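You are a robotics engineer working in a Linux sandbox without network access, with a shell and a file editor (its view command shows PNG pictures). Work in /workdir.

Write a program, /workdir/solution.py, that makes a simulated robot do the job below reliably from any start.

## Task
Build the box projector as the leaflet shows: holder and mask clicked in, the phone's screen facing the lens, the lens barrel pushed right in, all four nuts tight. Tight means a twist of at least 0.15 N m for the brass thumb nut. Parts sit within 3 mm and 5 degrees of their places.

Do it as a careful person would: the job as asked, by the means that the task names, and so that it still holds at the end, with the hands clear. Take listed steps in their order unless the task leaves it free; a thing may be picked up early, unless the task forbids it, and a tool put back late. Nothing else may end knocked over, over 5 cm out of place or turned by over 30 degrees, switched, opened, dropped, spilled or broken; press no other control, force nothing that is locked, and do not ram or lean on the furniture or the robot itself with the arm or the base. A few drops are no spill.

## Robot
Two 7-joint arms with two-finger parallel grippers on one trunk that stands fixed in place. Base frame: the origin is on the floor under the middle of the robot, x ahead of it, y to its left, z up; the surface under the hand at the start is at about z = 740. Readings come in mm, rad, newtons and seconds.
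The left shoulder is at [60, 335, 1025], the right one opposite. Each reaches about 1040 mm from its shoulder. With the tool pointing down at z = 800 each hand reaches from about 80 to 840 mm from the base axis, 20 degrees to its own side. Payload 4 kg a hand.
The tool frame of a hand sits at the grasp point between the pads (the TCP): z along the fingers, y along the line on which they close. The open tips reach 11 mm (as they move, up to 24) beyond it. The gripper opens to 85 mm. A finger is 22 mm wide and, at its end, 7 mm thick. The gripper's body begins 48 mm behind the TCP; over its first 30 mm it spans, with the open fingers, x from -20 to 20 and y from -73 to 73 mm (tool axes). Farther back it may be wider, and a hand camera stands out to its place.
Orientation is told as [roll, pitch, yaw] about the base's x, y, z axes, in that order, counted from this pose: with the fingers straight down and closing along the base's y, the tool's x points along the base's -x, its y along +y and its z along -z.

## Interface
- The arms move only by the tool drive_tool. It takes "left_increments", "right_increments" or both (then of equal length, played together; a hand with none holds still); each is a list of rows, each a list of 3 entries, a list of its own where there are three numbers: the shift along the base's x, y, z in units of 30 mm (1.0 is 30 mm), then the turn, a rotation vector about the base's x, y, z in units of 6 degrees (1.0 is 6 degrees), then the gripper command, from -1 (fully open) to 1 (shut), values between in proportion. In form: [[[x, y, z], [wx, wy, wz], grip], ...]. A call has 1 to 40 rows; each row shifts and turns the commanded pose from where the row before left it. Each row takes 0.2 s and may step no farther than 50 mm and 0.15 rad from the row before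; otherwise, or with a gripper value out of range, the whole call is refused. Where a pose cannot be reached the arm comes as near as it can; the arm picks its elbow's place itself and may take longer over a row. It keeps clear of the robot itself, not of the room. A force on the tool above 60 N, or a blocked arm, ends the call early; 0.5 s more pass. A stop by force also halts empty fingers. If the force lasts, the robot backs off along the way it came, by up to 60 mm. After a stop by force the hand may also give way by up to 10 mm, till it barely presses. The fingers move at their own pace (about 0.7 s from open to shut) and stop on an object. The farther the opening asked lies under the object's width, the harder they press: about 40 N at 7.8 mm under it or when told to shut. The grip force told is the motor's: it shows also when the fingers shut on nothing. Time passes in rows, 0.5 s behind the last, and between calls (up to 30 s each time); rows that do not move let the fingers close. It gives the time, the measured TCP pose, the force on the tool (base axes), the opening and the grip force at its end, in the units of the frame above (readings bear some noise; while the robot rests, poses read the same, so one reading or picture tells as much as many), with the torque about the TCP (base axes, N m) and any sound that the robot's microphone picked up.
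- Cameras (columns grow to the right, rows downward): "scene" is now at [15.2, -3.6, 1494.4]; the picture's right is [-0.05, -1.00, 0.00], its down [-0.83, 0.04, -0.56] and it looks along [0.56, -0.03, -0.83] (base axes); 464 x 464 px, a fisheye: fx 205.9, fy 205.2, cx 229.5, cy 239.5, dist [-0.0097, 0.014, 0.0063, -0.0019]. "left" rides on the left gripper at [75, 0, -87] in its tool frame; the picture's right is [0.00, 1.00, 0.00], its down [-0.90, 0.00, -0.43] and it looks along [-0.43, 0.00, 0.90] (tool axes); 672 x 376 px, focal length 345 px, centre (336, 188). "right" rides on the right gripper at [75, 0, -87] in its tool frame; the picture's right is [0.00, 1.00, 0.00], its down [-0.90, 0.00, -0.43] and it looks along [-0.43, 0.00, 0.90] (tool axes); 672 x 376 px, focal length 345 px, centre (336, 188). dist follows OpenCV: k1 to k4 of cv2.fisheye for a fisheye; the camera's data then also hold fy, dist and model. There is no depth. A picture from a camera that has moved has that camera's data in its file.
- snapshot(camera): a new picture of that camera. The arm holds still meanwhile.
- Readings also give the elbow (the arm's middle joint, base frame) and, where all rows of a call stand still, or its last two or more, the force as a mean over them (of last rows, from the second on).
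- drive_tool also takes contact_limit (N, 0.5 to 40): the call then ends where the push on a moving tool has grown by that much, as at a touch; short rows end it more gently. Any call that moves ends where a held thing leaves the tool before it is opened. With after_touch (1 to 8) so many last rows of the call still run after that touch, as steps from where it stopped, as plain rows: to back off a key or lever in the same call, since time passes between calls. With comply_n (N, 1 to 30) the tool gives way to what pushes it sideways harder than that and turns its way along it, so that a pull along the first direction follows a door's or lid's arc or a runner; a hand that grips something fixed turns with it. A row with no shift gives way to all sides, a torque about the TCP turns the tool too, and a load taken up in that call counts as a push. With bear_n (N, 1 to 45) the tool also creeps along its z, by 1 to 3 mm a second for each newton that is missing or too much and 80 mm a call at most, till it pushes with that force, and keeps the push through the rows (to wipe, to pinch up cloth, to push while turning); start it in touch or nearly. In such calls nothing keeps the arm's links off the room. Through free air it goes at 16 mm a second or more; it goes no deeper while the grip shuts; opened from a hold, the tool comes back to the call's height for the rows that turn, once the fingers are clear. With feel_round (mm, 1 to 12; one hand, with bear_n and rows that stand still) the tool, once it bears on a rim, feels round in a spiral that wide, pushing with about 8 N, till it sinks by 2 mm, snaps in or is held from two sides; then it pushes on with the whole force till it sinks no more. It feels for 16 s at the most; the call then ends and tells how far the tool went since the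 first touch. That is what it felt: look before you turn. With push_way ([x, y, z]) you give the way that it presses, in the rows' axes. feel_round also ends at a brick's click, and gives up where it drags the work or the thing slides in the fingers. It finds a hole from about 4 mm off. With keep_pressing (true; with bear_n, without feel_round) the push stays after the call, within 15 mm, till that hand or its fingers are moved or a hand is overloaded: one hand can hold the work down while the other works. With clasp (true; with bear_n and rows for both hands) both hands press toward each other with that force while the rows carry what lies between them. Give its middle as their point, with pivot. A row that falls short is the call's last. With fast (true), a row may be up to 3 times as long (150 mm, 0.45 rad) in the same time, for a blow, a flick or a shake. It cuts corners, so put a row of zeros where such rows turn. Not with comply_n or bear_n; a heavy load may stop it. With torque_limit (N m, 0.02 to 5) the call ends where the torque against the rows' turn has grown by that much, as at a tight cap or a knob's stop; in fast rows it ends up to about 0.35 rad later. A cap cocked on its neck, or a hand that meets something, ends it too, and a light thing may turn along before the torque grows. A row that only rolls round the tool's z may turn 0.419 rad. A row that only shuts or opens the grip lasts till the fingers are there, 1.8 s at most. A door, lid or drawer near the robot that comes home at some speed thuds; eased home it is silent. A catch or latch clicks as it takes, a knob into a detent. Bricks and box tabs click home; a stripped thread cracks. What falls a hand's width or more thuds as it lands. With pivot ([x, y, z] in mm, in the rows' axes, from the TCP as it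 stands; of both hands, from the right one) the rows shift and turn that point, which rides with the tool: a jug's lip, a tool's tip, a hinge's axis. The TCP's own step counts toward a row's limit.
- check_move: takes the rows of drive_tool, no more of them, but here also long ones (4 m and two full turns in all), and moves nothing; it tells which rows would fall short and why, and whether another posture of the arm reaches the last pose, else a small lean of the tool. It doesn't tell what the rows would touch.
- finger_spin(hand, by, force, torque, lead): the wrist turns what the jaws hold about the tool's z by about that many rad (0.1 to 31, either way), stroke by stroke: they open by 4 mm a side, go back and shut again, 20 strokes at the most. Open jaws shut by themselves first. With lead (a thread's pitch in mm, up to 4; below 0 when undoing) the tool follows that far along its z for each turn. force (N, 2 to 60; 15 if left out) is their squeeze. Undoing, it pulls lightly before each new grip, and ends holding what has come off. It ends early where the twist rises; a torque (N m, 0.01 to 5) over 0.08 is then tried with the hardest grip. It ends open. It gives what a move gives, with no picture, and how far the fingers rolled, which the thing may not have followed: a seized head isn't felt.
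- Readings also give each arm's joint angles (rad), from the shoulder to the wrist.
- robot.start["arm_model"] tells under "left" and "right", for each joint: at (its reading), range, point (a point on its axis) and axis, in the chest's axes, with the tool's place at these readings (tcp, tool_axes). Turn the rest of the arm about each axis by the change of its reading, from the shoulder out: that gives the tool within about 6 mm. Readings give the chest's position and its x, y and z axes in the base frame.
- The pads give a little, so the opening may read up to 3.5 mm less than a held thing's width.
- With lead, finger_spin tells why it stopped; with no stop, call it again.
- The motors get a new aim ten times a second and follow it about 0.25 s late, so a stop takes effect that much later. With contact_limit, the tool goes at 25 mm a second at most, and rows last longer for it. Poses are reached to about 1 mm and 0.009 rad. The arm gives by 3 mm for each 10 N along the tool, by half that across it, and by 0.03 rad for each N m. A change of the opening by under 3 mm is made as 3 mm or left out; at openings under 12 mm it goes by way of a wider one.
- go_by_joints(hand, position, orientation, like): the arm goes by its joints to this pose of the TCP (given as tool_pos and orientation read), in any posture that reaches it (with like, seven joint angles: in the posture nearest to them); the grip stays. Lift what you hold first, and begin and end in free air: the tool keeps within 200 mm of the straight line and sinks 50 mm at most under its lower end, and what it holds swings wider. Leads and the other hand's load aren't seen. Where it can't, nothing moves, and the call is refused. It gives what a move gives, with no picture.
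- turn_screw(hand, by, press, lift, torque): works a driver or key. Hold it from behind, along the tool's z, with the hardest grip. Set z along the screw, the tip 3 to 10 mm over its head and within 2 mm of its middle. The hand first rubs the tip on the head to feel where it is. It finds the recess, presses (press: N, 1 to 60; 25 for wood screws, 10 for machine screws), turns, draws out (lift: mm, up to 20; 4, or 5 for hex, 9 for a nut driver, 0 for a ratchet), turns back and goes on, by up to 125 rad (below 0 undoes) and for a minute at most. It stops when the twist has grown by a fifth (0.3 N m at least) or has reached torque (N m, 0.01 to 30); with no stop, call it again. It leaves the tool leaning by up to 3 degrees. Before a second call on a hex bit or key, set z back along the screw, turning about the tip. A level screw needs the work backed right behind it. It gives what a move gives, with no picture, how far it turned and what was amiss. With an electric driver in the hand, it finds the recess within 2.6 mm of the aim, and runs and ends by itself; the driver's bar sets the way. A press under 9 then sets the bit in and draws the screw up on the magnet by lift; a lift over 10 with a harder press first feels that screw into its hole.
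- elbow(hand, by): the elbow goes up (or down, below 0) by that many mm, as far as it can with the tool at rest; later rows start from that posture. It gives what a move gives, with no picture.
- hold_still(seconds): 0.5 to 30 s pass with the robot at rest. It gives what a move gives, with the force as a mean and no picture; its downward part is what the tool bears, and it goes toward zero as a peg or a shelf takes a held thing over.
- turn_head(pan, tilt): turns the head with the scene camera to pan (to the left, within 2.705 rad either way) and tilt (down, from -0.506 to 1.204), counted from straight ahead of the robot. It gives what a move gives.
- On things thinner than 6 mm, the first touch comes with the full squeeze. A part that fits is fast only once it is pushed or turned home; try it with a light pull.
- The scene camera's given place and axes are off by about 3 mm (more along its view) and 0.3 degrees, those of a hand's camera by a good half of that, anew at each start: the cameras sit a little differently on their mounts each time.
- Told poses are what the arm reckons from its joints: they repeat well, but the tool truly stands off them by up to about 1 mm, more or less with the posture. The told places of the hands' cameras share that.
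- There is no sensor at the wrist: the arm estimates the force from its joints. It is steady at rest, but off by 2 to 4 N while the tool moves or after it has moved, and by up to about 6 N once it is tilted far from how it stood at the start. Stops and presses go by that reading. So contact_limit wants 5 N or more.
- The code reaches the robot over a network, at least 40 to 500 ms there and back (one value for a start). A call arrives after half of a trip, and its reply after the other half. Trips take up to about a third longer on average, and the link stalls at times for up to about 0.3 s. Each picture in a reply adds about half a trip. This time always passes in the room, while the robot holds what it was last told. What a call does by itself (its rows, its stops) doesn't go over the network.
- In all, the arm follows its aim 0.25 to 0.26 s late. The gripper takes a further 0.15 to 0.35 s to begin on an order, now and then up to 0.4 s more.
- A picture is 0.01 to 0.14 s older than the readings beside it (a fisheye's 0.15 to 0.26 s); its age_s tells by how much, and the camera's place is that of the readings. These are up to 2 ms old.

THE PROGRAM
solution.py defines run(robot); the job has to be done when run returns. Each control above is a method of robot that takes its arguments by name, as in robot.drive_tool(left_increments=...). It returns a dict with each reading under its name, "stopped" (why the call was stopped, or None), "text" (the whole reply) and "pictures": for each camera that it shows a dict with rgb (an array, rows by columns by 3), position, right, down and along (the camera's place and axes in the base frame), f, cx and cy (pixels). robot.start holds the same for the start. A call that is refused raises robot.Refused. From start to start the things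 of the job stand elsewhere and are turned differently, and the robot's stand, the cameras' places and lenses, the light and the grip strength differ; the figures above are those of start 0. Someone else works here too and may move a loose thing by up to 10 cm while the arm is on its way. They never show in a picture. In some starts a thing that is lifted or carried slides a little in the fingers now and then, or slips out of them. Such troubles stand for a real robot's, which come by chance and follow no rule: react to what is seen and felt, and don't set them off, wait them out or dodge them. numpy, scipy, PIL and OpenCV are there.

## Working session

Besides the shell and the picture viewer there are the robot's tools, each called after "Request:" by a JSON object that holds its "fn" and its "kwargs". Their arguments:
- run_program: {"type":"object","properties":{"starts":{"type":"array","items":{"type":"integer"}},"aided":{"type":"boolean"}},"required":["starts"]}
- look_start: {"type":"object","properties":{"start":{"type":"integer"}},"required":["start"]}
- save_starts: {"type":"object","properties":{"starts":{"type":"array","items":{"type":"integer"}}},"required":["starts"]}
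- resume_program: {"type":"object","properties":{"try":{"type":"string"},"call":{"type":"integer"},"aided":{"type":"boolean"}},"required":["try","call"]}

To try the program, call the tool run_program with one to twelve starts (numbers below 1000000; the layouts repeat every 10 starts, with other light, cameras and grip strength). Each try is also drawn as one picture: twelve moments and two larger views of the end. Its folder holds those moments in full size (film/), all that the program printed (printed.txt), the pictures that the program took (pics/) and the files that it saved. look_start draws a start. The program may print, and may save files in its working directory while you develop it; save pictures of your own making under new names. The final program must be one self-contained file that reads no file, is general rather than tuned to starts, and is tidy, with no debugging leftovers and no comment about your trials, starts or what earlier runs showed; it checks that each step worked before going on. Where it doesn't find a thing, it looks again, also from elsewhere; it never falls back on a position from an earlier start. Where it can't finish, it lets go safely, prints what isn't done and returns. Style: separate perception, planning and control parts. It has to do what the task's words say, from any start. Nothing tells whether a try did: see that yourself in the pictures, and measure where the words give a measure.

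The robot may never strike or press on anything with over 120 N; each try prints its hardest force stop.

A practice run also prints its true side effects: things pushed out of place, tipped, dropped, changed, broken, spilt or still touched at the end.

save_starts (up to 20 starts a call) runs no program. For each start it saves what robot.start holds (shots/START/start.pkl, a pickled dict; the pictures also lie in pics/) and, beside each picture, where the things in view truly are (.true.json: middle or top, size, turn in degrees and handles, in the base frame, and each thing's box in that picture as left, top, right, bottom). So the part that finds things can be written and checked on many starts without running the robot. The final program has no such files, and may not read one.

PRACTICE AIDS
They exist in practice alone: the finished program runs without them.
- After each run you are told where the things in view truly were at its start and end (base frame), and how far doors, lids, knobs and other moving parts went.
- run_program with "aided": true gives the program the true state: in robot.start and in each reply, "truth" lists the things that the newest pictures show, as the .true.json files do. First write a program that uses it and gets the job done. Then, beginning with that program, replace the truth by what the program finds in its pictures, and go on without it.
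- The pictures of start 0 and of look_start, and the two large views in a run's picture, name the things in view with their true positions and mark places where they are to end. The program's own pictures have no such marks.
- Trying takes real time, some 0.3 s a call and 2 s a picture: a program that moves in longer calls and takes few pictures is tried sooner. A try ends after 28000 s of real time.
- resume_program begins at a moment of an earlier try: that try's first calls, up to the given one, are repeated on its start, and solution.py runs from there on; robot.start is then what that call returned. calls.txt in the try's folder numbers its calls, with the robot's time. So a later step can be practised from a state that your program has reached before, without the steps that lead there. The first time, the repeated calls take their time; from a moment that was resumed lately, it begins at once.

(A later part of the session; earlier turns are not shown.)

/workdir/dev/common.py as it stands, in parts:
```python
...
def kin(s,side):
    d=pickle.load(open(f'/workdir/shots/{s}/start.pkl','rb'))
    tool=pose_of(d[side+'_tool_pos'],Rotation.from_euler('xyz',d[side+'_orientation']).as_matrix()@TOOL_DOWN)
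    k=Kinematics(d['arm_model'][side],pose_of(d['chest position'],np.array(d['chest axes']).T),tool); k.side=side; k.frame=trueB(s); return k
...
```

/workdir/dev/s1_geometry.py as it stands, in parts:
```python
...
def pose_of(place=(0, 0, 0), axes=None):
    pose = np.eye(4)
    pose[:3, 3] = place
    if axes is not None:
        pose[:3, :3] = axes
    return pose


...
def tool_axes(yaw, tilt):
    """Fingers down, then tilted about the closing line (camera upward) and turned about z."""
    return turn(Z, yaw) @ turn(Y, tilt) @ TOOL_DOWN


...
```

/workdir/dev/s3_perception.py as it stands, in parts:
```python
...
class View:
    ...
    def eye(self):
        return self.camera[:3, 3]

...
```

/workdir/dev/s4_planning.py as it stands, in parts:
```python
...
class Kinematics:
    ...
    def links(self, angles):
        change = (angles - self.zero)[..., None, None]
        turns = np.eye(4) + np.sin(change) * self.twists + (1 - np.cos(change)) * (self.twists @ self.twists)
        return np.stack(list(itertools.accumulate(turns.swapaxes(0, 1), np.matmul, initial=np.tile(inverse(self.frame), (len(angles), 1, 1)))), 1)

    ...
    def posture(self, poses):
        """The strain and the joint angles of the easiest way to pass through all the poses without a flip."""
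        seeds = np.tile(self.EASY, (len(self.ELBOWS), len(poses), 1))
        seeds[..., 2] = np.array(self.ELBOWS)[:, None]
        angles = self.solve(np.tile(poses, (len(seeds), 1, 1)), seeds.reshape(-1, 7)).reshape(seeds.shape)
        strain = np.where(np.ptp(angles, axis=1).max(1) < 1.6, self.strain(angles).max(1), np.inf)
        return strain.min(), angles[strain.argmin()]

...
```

```bash
cd /workdir/dev; ./lg 015 103 560 | grep -v 'anchor\|\. look' | cut -c1-260 | sed 's/ T \[[^]]*\]//' | head -120
```

```text
[560 1089] . drive l [425.0, 299.2, 771.2] F [-1.1, -0.8, 0.6] o 24.4 q [-0.3 0.72 -0.63 2.13 0.95 0.6 0.5] 
[561 1091] . drive l {'contact_limit': 20} [425.0, 298.1, 795.2] F [-1.7, -0.7, -1.5] o 24.4 q [-0.34 0.67 -0.69 2.12 0.87 0.66 0.57] 
[562 1092] . drive l [420.5, 290.0, 904.2] F [-2.4, 0.0, -1.2] o 24.4 q [-0.51 0.46 -0.92 2. 0.56 0.93 0.83] 
[563 1098] . go_by l dq 0.02 [660.4, 18.1, 907.6] F [-1.7, -1.8, -1.9] o 24.4 q [0.42 1.06 -0.22 0.58 0.18 1.52 -0.54] 
[566 1099] sight nut slid [-0.1 -0.42 1.09 -1.36 -0.24 -0.] off [-10.45 -19.77 34.87 -1.17 -0.33 -0.05] q 0.68 79 TRUE-fit [-0.6 1.8 1.1] yaw -133.0 tilt 5
[567 1103] . drive l {'contact_limit': 10} [679.6, 7.0, 884.4] F [-1.3, -1.0, -0.4] o 24.4 q [0.44 1.14 -0.2 0.48 0.19 1.52 -0.53] 
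[570 1104] sight nut slid [-0.15 1.82 0.69 6.79 -0.01 -0.04] off [-0.26 1.29 11.56 7.06 0.31 -0.11] q 0.72 78 TRUE-fit [0.3 -0.3 0.4] yaw -133.0 tilt 6
[571 1107] . drive l {'contact_limit': 10} [680.7, 7.0, 883.7] F [-1.2, -1.0, -1.8] o 24.4 q [0.46 1.33 -0.2 0.04 0.18 1.83 -0.48] 
[574 1109] sight nut slid [-0.16 -0.59 -0.31 -2.47 -0.13 0.01] off [0.04 -0.14 10.86 0.24 0.13 -0.06] q 0.66 81 TRUE-fit [-0. 0.1 0.1] yaw -133.0 tilt 2
[575 1112] . drive l [680.1, 7.2, 880.3] F [-2.4, -1.3, -1.1] o 24.4 q [0.46 1.34 -0.21 0.02 0.17 1.84 -0.47] 
[576 1114] . drive l {'contact_limit': 6.0} [680.1, 6.8, 878.0] F [-0.4, -1.2, 0.3] o 24.4 q [0.46 1.32 -0.18 0.07 0.14 1.81 -0.48] ['stopped in row 6 (left hand): the force on the tool changed ']
[576 1114] slide to -1.5999999999999996 at [0.32 -0.82 4.86 -0.05 -0.1 -0.05] F [-0.4, -1.2, 0.3]
[579 1116] sight nut slid [0.12 0.29 -0.1 0.13 0. -0.] off [0.26 0.02 5.1 -0.03 0.04 0.04] q 0.60 79 TRUE-fit [-0.3 -0. -0.1] yaw -133.0 tilt 0
[580 1164] . finge l {'by': 31, 'force': 15, 'torque': 0.3, 'lead': 1.0} [679.7, 7.6, 877.1] F [-1.5, -1.2, -1.9] o 24.8 q [0.41 1.31 -0.87 0.18 0.81 1.76 3.08] ['fingers rolled: 3.875', 'strokes: 7', 'stopped: the arm has no room for the
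[583 1166] spun 3.875 False [0.31 0.9 1.21 1.16 -0.66 0.04] q 0.75 tool [97.34 70.05 115.17] TRUE-fit [-0.3 -0.9 3.8] yaw 7.0 tilt 0
[584 1169] . drive l [679.8, 7.0, 875.4] F [-1.6, -0.8, -1.0] o 24.8 q [0.34 1.24 -0.87 0.42 0.81 1.62 2.98] 
[585 1228] . finge l {'by': 31, 'force': 15, 'torque': 0.3, 'lead': 1.0} [678.3, 6.1, 873.2] F [-0.2, -1.6, -0.6] o 37.6 q [0.42 1.19 -0.37 0.41 0.35 1.57 2.72] ['fingers rolled: 12.217', 'strokes: 5']
[588 1230] spun 12.217 False [0.55 0.4 0.3 1.24 -0.06 0.] q 0.77 tool [98.84 68.68 111.36] TRUE-fit [-0.5 -0.4 2.7] yaw 28.0 tilt 0
[589 1232] . drive l [679.7, 7.8, 875.2] F [-1.3, -0.2, -0.4] o 37.6 q [0.41 1.19 -0.38 0.42 0.34 1.57 2.73] 
[590 1292] . finge l {'by': 31, 'force': 15, 'torque': 0.3, 'lead': 1.0} [678.9, 7.0, 872.9] F [-1.9, -1.2, -0.6] o 37.6 q [0.42 1.19 -0.34 0.42 0.31 1.57 2.74] ['fingers rolled: 12.566', 'strokes: 5']
[593 1294] spun 12.566 False [-0.02 0.81 -1.72 0.99 0.11 -0.] q 0.67 tool [97.94 69.28 110.97] TRUE-fit [0. -0.8 2.7] yaw 31.0 tilt 0
[594 1296] . drive l [679.7, 7.6, 874.0] F [-2.3, -1.7, -1.0] o 37.6 q [0.41 1.18 -0.34 0.43 0.3 1.56 2.74] 
[595 1337] . finge l {'by': 31, 'force': 15, 'torque': 0.3, 'lead': 1.0} [679.4, 7.5, 873.6] F [-0.9, -0.8, -1.4] o 37.2 q [0.45 1.17 -0.16 0.44 0.14 1.55 1.37] ['fingers rolled: 5.603', 'strokes: 4', 'stopped: the twist at the wrist rose
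[598 1338] spun 5.603 True [-0.82 -0.03 -1.69 -0.15 -0.79 -0.] q 0.74 tool [97.45 69.89 112.28] TRUE-fit [0.8 0. 1.7] yaw 57.0 tilt 0
[599 1341] . drive l [679.4, 7.5, 873.6] F [-0.8, -0.7, -1.2] o 37.2 q [0.45 1.17 -0.16 0.44 0.14 1.55 1.37] 
[600 1353] . finge l {'by': 31, 'force': 15, 'torque': 0.3, 'lead': 1.0} [679.5, 6.6, 873.7] F [-1.2, -0.7, 0.2] o 36.4 q [0.45 1.17 -0.17 0.43 0.15 1.55 1.47] ['fingers rolled: 0.017', 'strokes: 2', 'stopped: the twist at the wrist rose 
[603 1355] spun 0.017 True [-1.51 0.19 -2.32 -0.36 0.38 -0.] q 0.65 tool [98.25 69.55 112.31] TRUE-fit [1.5 -0.2 2.3] yaw 53.0 tilt 0
[604 1358] . drive l [679.1, 6.2, 908.9] F [-0.8, -1.2, -1.1] o 36.4 q [0.46 1.18 -0.17 0.3 0.15 1.68 1.48] 
[607 1359] HOME nut [-0.72 -0.28 -0.93 -0.95 0.76 0.] q 0.75 162 TRUE-fit [0. 0. 0.] yaw 53.0 tilt 0
[607 1359] CARRY nut left [-177.35 -19.08 -4.86] -> [-98. 70. 88.]
[608 1365] . drive l [679.2, 6.3, 908.9] F [-0.7, -1.0, -0.8] o 48.4 q [0.46 1.18 -0.17 0.29 0.15 1.68 1.48] 
[609 1368] . go_by l dq 0.03 [660.9, 185.2, 928.5] F [-0.6, -0.2, -0.2] o 48.4 q [0.05 0.99 -0.56 0.73 0.41 1.6 0.98] 
[610 1370] . go_by l dq 0.04 [590.8, 282.2, 898.0] F [-1.0, -0.2, -0.7] o 48.4 q [-0.4 0.87 -0.96 1.39 0.72 1.25 0.43] 
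[611 1373] . drive l {'contact_limit': 10} [589.7, 282.0, 850.2] F [-1.1, -0.8, -0.1] o 48.4 q [-0.38 0.92 -0.91 1.45 0.76 1.15 0.4] 
[613 1375] approach nut [-1.12 0.19 -0.71 -0.9 1.44 -0.02] q 0.97 61 TRUE-fit [0.5 -1.1 0.6] yaw -147.0 tilt 0
[614 1378] . drive l {'contact_limit': 10} [590.9, 281.5, 807.5] F [-0.4, -0.8, 0.4] o 48.4 q [-0.34 0.98 -0.85 1.46 0.8 1.1 0.36] 
[616 1380] approach nut [-1.55 0.04 -1.2 -1.18 1.46 1.54] q 0.82 161 TRUE-fit [0.9 -1. 1.1] yaw -147.0 tilt 0
[617 1382] . drive l {'contact_limit': 8.0} [590.4, 282.9, 779.2] F [-1.7, 0.6, 0.0] o 48.4 q [-0.34 1.02 -0.83 1.47 0.83 1.05 0.33] 
[618 1384] . drive l [590.4, 283.0, 779.4] F [-1.3, 0.3, 0.1] o 24.8 q [-0.34 1.02 -0.83 1.48 0.83 1.05 0.32] 
[619 1386] . drive l {'contact_limit': 20} [591.6, 282.8, 802.7] F [-1.4, -0.7, -1.7] o 24.8 q [-0.34 0.99 -0.85 1.46 0.8 1.1 0.34] 
[620 1388] . drive l [593.4, 279.7, 905.3] F [-1.1, -2.0, -1.7] o 24.8 q [-0.36 0.86 -0.93 1.33 0.69 1.31 0.42] 
[621 1396] . go_by l dq 0.03 [679.0, 203.0, 906.0] F [-2.5, -2.1, -1.1] o 24.8 q [0.11 0.91 -0.23 0.91 0.18 1.35 -1.86] 
[624 1397] sight nut slid [0.46 0.02 -0.48 -0.01 0.86 0.] off [1.22 -0.79 32.1 0.02 0.63 -0.02] q 0.63 121 TRUE-fit [-2.2 -0.2 1.9] yaw 1.0 tilt 2
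[625 1401] . drive l {'contact_limit': 10} [680.6, 204.4, 884.7] F [-1.2, 0.1, -0.9] o 24.8 q [0.1 0.92 -0.23 0.94 0.17 1.29 -1.86] 
[628 1403] sight nut slid [-0.07 -0.01 0.09 -0.08 -0.68 -0.] off [-0.29 0.56 10.84 0.01 -0.56 0.04] q 0.64 120 TRUE-fit [-2.7 -0.6 2.2] yaw 1.0 tilt 1
[629 1406] . drive l [679.4, 204.0, 883.0] F [-1.7, 0.3, 0.5] o 24.8 q [0.11 0.93 -0.22 0.94 0.18 1.29 -1.86] 
[630 1408] . drive l {'contact_limit': 6.0} [679.4, 202.6, 877.2] F [-2.0, -0.2, 1.0] o 24.8 q [0.11 0.93 -0.22 0.95 0.18 1.28 -1.87] ['stopped in row 7 (left hand): the force on the tool changed ']
[630 1408] slide to -1.5999999999999996 at [1.17 -0.56 3.03 -0.16 -0.05 0.05] F [-2.0, -0.2, 1.0]
[633 1410] sight nut slid [0.05 0.04 0.03 -0.01 -1.11 0.] off [1.93 -0.27 3.35 -0.09 -1.27 -0.02] q 0.62 120 TRUE-fit [-2.9 -0.7 1.6] yaw 2.0 tilt 0
[634 1477] . finge l {'by': 31, 'force': 15, 'torque': 0.3, 'lead': 1.0} [679.8, 202.7, 876.0] F [-2.3, -0.5, -0.4] o 37.6 q [-0.05 1.01 -0.68 0.95 0.59 1.35 2.82] ['fingers rolled: 17.453', 'strokes: 6']
[637 1479] spun 17.453 False [1.46 0.96 0.99 1.14 -0.6 -0.04] q 0.75 tool [-96.48 70.04 114.73] TRUE-fit [-1.5 -2. 2.] yaw 82.0 tilt 0
[638 1481] . drive l [679.5, 204.9, 873.8] F [-1.9, 0.3, -0.7] o 37.6 q [-0.06 1.01 -0.69 0.95 0.58 1.35 2.83] 
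[639 1541] . finge l {'by': 31, 'force': 15, 'torque': 0.3, 'lead': 1.0} [679.6, 203.2, 872.5] F [-2.2, -1.2, -1.1] o 37.6 q [-0.04 1.01 -0.64 0.93 0.55 1.35 2.85] ['fingers rolled: 12.566', 'strokes: 5']
[642 1543] spun 12.566 False [0.95 1.36 -1.54 1.94 1.1 0.] q 0.77 tool [-96.99 69.96 111.23] TRUE-fit [-1.9 -2.4 2.5] yaw 83.0 tilt 0
[643 1545] . drive l [679.9, 204.0, 873.2] F [-1.0, -0.7, -0.4] o 37.6 q [-0.04 1.01 -0.65 0.94 0.55 1.34 2.85] 
[644 1584] . finge l {'by': 31, 'force': 15, 'torque': 0.3, 'lead': 1.0} [679.9, 202.6, 873.2] F [-1.3, -1.0, -0.2] o 37.2 q [0.16 0.92 -0.08 0.97 0.06 1.25 0.39] ['fingers rolled: 4.259', 'strokes: 4', 'stopped: the twist at the wrist ro
[647 1586] spun 4.259 True [-0.85 -1.86 -2.62 0.14 2.08 0.] q 0.69 tool [-97.5 69.83 112.03] TRUE-fit [0.8 0.9 2.6] yaw -170.0 tilt 0
[648 1588] . drive l [679.7, 203.2, 873.5] F [-1.3, -1.1, -0.6] o 37.2 q [0.17 0.92 -0.08 0.97 0.06 1.26 0.39] 
[649 1601] . finge l {'by': 31, 'force': 15, 'torque': 0.3, 'lead': 1.0} [679.3, 203.2, 873.4] F [-1.8, -0.5, -0.6] o 36.4 q [0.16 0.92 -0.1 0.96 0.08 1.26 0.48] ['fingers rolled: 0.017', 'strokes: 2', 'stopped: the twist at the wrist ros
[652 1602] spun 0.017 True [0.01 -0.97 -1.15 -0.01 0.73 -0.] q 0.83 tool [-98.03 69.07 112.11] TRUE-fit [-0. 1. 1.1] yaw -174.0 tilt 0
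[653 1606] . drive l [680.0, 203.1, 942.7] F [-1.4, 0.1, -1.9] o 36.4 q [0.16 0.88 -0.1 0.83 0.08 1.44 0.49] 
[656 1607] HOME nut [-0. -0.84 -0.96 -1.68 1.81 0.] q 0.83 164 TRUE-fit [0. 0. 0.] yaw -174.0 tilt 0
[656 1607] CARRY nut left [-229.44 63.85 -5.05] -> [98. -70. 88.]
[657 1611] . drive l [679.8, 203.1, 943.0] F [-1.3, 0.3, -1.6] o 48.4 q [0.16 0.88 -0.1 0.83 0.08 1.44 0.49] 
[658 1614] . go_by l dq 0.05 [674.1, 335.0, 896.2] F [-1.5, -1.4, -1.1] o 48.4 q [-0.36 1.03 -0.95 1. 0.77 1.44 0.64] 
[659 1617] . drive l {'contact_limit': 10} [673.7, 334.7, 849.7] F [-0.2, -1.5, -1.3] o 48.4 q [-0.36 1.07 -0.92 1.06 0.79 1.34 0.61] 
[661 1619] approach nut [-0.46 -0.32 -1.02 -0.19 0.47 -0.31] q 0.87 81 TRUE-fit [61.9 -22.5 1.1] yaw -90.0 tilt 0
[662 1622] . drive l {'contact_limit': 10} [673.2, 334.7, 807.4] F [-2.1, -0.4, -1.1] o 48.4 q [-0.36 1.12 -0.88 1.1 0.82 1.26 0.6] 
[664 1624] approach nut [-0.67 -0.39 -1.06 -0.26 0.67 -0.47] q 0.79 162 TRUE-fit [62.1 -22.5 1.1] yaw -90.0 tilt 0
[665 1626] . drive l {'contact_limit': 8.0} [673.0, 334.7, 778.1] F [-0.8, -0.4, -1.1] o 48.4 q [-0.36 1.16 -0.87 1.13 0.86 1.21 0.57] 
[666 1628] . drive l [673.0, 335.2, 778.8] F [-0.8, -0.5, -1.5] o 24.8 q [-0.36 1.16 -0.87 1.13 0.86 1.21 0.57] 
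[667 1630] . drive l {'contact_limit': 20} [674.4, 334.4, 802.7] F [-0.5, -0.7, -1.4] o 24.8 q [-0.36 1.13 -0.88 1.11 0.83 1.25 0.59] 
[668 1632] . drive l [674.7, 333.6, 903.7] F [-0.9, -0.4, -1.2] o 24.8 q [-0.34 1.02 -0.94 0.99 0.77 1.45 0.65] 
[669 1637] . go_by l dq 0.02 [541.0, 7.3, 907.2] F [-1.1, 0.6, -1.1] o 24.8 q [0.17 0.95 -0.98 1.17 0.76 1.38 1.81] 
[672 1638] sight nut slid [0.23 -0.93 1.83 -1.77 -0.36 0.01] off [0.76 0.49 34.57 -1.64 -0.09 0.3] q 0.64 84 TRUE-fit [-0.8 -0.5 0.4] yaw -14.0 tilt 1
[673 1642] . drive l {'contact_limit': 10} [539.5, 7.4, 883.9] F [-1.5, 1.0, -0.5] o 24.8 q [0.17 0.96 -0.96 1.24 0.79 1.3 1.78] 
[676 1644] sight nut slid [-0.01 -0.21 0.23 -0.05 0.09 -0.] off [0.6 -0.1 11.8 -0.14 -0.06 -0.26] q 0.63 85 TRUE-fit [-0.6 -0.9 0.2] yaw -15.0 tilt 1
[677 1647] . drive l [539.5, 8.7, 879.5] F [-0.9, -0.9, -1.0] o 24.8 q [0.17 0.96 -0.96 1.25 0.79 1.29 1.77] 
[678 1649] . drive l {'contact_limit': 6.0} [539.7, 7.9, 877.1] F [-0.6, -0.6, 0.5] o 24.8 q [0.17 0.97 -0.95 1.25 0.79 1.29 1.77] ['stopped in row 6 (left hand): the force on the tool changed ']
[678 1649] slide to -1.5999999999999996 at [0.1 0.09 4.8 -0.01 -0.08 0.19] F [-0.6, -0.6, 0.5]
[681 1651] sight nut slid [-0.9 3.47 -4.59 2.7 0.7 0.01] off [-0.43 3.39 0.55 2.72 0.52 0.23] q 0.67 83 TRUE-fit [-0.6 -4.4 4.4] yaw -14.0 tilt 0
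[681 1651] RETRY
[682 1654] . drive l {'contact_limit': 15} [539.9, 8.4, 889.7] F [-0.6, -1.1, -1.5] o 24.8 q [0.17 0.95 -0.96 1.23 0.78 1.31 1.78] 
[685 1655] sight nut slid [0.02 -0.01 0.06 0.2 -0.08 -0.01] off [-0.84 3.35 12.52 2.92 0.41 0.22] q 0.69 83 TRUE-fit [-0.2 -3.4 4.5] yaw -14.0 tilt 0
[686 1658] . drive l {'contact_limit': 10} [537.7, 7.6, 888.9] F [-0.6, -0.6, -0.7] o 24.8 q [0.16 0.97 -0.97 1.2 0.75 1.34 1.81] 
[689 1660] sight nut slid [-0.07 0.3 -0.48 0.09 0.08 0.] off [0.27 0.26 11.42 0.36 -0.02 -0.13] q 0.65 84 TRUE-fit [-0.3 -4.3 4.6] yaw -14.0 tilt 3
[690 1663] . drive l [537.0, 8.3, 884.9] F [-1.5, -1.0, -1.4] o 24.8 q [0.16 0.98 -0.97 1.2 0.75 1.34 1.82] 
[691 1665] . drive l {'contact_limit': 6.0} [537.6, 7.1, 878.2] F [-1.8, -1.7, 1.9] o 24.8 q [0.17 0.99 -0.96 1.2 0.76 1.33 1.81] 
[691 1665] slide to -1.5999999999999996 at [0.54 0.17 1. -0.17 0.19 -0.14] F [-1.8, -1.7, 1.9]
[694 1667] sight nut slid [0.08 -0.21 0.27 -0.59 -0.23 0.] off [0.44 0.03 1.35 -0.75 -0.08 -0.11] q 0.67 83 TRUE-fit [-0.4 -4. 4.7] yaw -14.0 tilt 3
[695 1731] . finge l {'by': 31, 'force': 15, 'torque': 0.3, 'lead': 1.0} [538.9, 7.4, 878.2] F [-1.0, -1.0, -1.1] o 37.6 q [0.19 0.96 -0.89 1.19 0.69 1.31 2.9] ['fingers rolled: 13.614', 'strokes: 5']
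[698 1732] spun 13.614 False [1.86 1.63 -0.19 1.83 0.59 -0.11] q 0.84 tool [98.19 -69.83 115.9] TRUE-fit [-1.9 -2.6 3.2] yaw -71.0 tilt 0
[699 1734] . drive l [538.3, 7.7, 874.1] F [-0.9, -0.5, -0.3] o 37.6 q [0.19 0.95 -0.88 1.23 0.71 1.27 2.88] 
[700 1794] . finge l {'by': 31, 'force': 15, 'torque': 0.3, 'lead': 1.0} [538.6, 7.2, 873.8] F [-0.6, -0.1, -0.8] o 37.6 q [0.2 0.95 -0.86 1.21 0.69 1.28 2.9] ['fingers rolled: 12.566', 'strokes: 5']
[703 1796] spun 12.566 False [1.8 1.71 -2.15 1.14 0.51 -0.] q 0.74 tool [98.41 -69.79 111.5] TRUE-fit [-1.8 -2.7 3.2] yaw -67.0 tilt 0
[704 1798] . drive l [538.6, 7.2, 873.9] F [-0.4, 0.1, -1.4] o 37.6 q [0.2 0.95 -0.86 1.23 0.7 1.26 2.89] 
[705 1862] . finge l {'by': 31, 'force': 15, 'torque': 0.3, 'lead': 1.0} [538.6, 7.2, 873.1] F [0.1, -1.3, -1.0] o 37.2 q [0.48 0.79 -0.19 1.26 0.14 1.09 0.38] ['fingers rolled: 9.425', 'strokes: 6', 'stopped: the twist at the wrist rose 
[708 1864] spun 9.425 True [-0.48 -0.61 -2.06 -1.36 -0.65 0.] q 0.60 tool [97.66 -70.43 110.55] TRUE-fit [0.5 -0.4 2.1] yaw 105.0 tilt 0
[709 1866] . drive l [538.6, 7.7, 874.5] F [-1.1, -1.3, -0.9] o 37.2 q [0.49 0.79 -0.19 1.25 0.14 1.11 0.38] 
[710 1878] . finge l {'by': 31, 'force': 15, 'torque': 0.3, 'lead': 1.0} [538.9, 7.0, 875.2] F [1.2, -0.9, -1.5] o 36.4 q [0.49 0.8 -0.2 1.24 0.16 1.13 0.43] ['fingers rolled: 0.017', 'strokes: 2', 'stopped: the twist at the wrist rose to
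[713 1880] spun 0.017 True [-0.68 -0.48 -1.89 0.11 -0.55 -0.] q 0.59 tool [98.19 -70.09 113.24] TRUE-fit [0.7 -0.5 1.9] yaw 104.0 tilt 0
[714 1883] . drive l [538.6, 7.6, 945.0] F [-1.6, -0.4, -2.4] o 36.4 q [0.48 0.73 -0.21 1.13 0.14 1.3 0.45] 
[717 1885] HOME nut [0.27 -0.17 -0.42 -0.88 -0.31 0.] q 0.76 163 TRUE-fit [-0. -1. 0.] yaw 104.0 tilt 0
[717 1885] CARRY nut left [-167.52 41.91 -5.04] -> [-98. -70. 88.]
[718 1887] . drive l [538.8, 7.6, 944.8] F [-1.9, -0.1, -2.2] o 48.4 q [0.48 0.73 -0.21 1.13 0.14 1.3 0.45] 
[719 1892] . go_by l dq 0.02 [651.9, 272.5, 896.4] F [-0.5, -0.3, -2.2] o 48.4 q [-0.31 1.01 -1.02 1.1 0.81 1.41 1.53] 
[720 1894] . drive l {'contact_limit': 10} [651.3, 272.9, 850.1] F [-1.6, -0.6, -0.9] o 48.4 q [-0.31 1.06 -0.98 1.17 0.84 1.32 1.5] 
[722 1896] approach nut [-1.02 0.36 -0.97 0.08 0.22 -0.08] q 0.95 81 TRUE-fit [0.5 -1.3 1.] yaw -90.0 tilt 0
[723 1899] . drive l {'contact_limit': 10} [651.0, 273.8, 807.1] F [-1.7, -0.7, -0.3] o 48.4 q [-0.32 1.11 -0.96 1.21 0.89 1.24 1.47] 
[725 1901] approach nut [-1.2 0.44 -0.76 0.04 0.48 -0.07] q 0.84 162 TRUE-fit [0.7 -1.3 0.8] yaw -90.0 tilt 0
[726 1904] . drive l {'contact_limit': 8.0} [651.3, 272.7, 778.6] F [-1.2, -0.5, -0.7] o 48.4 q [-0.3 1.15 -0.93 1.22 0.91 1.2 1.45] 
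[727 1906] . drive l [651.2, 272.8, 778.8] F [-1.4, -0.3, -0.7] o 24.8 q [-0.3 1.15 -0.93 1.23 0.91 1.2 1.45] 
[728 1907] . drive l {'contact_limit': 20} [651.5, 273.2, 803.3] F [0.2, -1.7, -1.9] o 24.8 q [-0.31 1.12 -0.96 1.21 0.9 1.25 1.46] 
[729 1909] . drive l [651.8, 272.5, 905.0] F [-1.2, -0.7, -1.9] o 24.8 q [-0.3 1.01 -1.02 1.09 0.82 1.44 1.53] 
[730 1911] . go_by l dq 0.04 [539.7, 203.3, 907.0] F [-0.8, -1.1, -1.6] o 24.8 q [-0.38 1. -1.36 1.51 0.97 1.43 1.87] 
[733 1913] sight nut slid [-0.53 1.9 -1.72 2.43 0.56 -0.] off [-0.44 2.66 31.34 2.28 0.58 0.07] q 0.68 92 TRUE-fit [0.4 -3.7 3.7] yaw -135.0 tilt 1
[734 1916] . drive l {'contact_limit': 10} [537.8, 203.2, 886.1] F [-1.6, -0.3, -1.9] o 24.8 q [-0.38 1.04 -1.33 1.51 0.97 1.41 1.88] 
[737 1918] sight nut slid [0.13 -0.54 0.74 -0.38 -0.05 -0.] off [-0.04 -0.69 11.56 -0.16 -0.17 0.03] q 0.68 89 TRUE-fit [0. -2.3 2.4] yaw -135.0 tilt 3
[738 1920] . drive l [538.0, 203.3, 883.0] F [-1.8, 0.4, -1.1] o 24.8 q [-0.38 1.04 -1.33 1.51 0.98 1.41 1.87] 
[739 1923] . drive l {'contact_limit': 6.0} [538.2, 203.6, 878.3] F [-2.2, -0.9, -0.5] o 24.8 q [-0.38 1.05 -1.32 1.51 0.98 1.4 1.87] ['stopped in row 7 (left hand): the force on the tool changed ']
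```

```bash
cd /workdir/dev; cat > t_x2.py <<'E'
from common import *
for side,y in (('left',560),('right',-560)):
    k=kin(0,side); k.frame=np.eye(4)
    print(side,k.limits.T, k.points)
    for yaw in range(0,360,45):
        s,q=k.posture(pose_of((380,y,1060),tool_axes(yaw,0))[None]); print(yaw,round(s,2),q[0], (k.links(q)[0,3]@np.r_[k.points[3],1])[:3])
E
python t_x2.py
```

```text
left [[-3.05 -2.2  -3.05  0.03 -3.05 -2.04 -3.05]
 [ 3.05  2.2   3.05  2.53  3.05  2.04  3.05]] [[  59.97  329.92  896.3 ]
 [  60.47  335.22 1024.7 ]
 [ 130.57  335.15 1223.2 ]
 [ 196.57  323.58 1422.7 ]
 [ 356.52  197.04 1379.4 ]
 [ 439.55  135.28 1356.9 ]
 [ 439.55  135.18 1189.4 ]]
0 1.15 [-0.79  0.22 -0.2   1.57  0.04  1.36 -2.56] [ 119.35  397.16 1435.84]
45 1.09 [-1.49  0.54 -1.4   1.55  0.54  1.5   2.43] [  66.6   542.24 1388.13]
90 0.61 [-1.49  0.54 -1.4   1.55  0.54  1.5   1.65] [  66.6   542.24 1388.13]
135 0.32 [-1.49  0.54 -1.4   1.55  0.54  1.5   0.86] [  66.6   542.24 1388.13]
180 0.16 [-1.09  0.26 -0.6   1.56  0.15  1.37  0.47] [ 102.76  425.62 1432.28]
225 0.14 [-1.09  0.26 -0.6   1.56  0.15  1.37 -0.31] [ 102.76  425.62 1432.28]
270 0.3 [-1.09  0.26 -0.6   1.56  0.15  1.37 -1.1 ] [ 102.76  425.62 1432.28]
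315 0.64 [-0.79  0.22 -0.2   1.57  0.04  1.36 -1.77] [ 119.35  397.16 1435.84]
right [[-3.05 -2.2  -3.05  0.03 -3.05 -2.04 -3.05]
 [ 3.05  2.2   3.05  2.53  3.05  2.04  3.05]] [[  60.23 -330.08  896.3 ]
 [  57.63 -334.78 1024.7 ]
 [ 147.76 -391.74 1206.2 ]
 [ 237.68 -438.61 1390.6 ]
 [ 400.82 -308.84 1382.2 ]
 [ 485.2  -245.11 1376.4 ]
 [ 485.4  -245.11 1209.  ]]
0 1.15 [-0.79  0.22 -0.2   1.57  0.04  1.36 -2.56] [ 119.43 -397.09 1435.87]
45 0.64 [-0.79  0.22 -0.2   1.57  0.04  1.36 -1.78] [ 119.43 -397.09 1435.87]
90 0.31 [-1.09  0.26 -0.6   1.56  0.15  1.37 -1.1 ] [ 102.86 -425.5  1432.33]
135 0.14 [-1.09  0.26 -0.6   1.56  0.15  1.37 -0.31] [ 102.86 -425.5  1432.33]
180 0.16 [-1.09  0.26 -0.6   1.56  0.15  1.37  0.47] [ 102.86 -425.5  1432.33]
225 0.32 [-1.49  0.54 -1.4   1.55  0.53  1.5   0.86] [  66.66 -542.03 1388.31]
270 0.61 [-1.49  0.54 -1.4   1.55  0.53  1.5   1.65] [  66.66 -542.03 1388.31]
315 1.09 [-1.49  0.54 -1.4   1.55  0.53  1.5   2.43] [  66.66 -542.03 1388.31]
```

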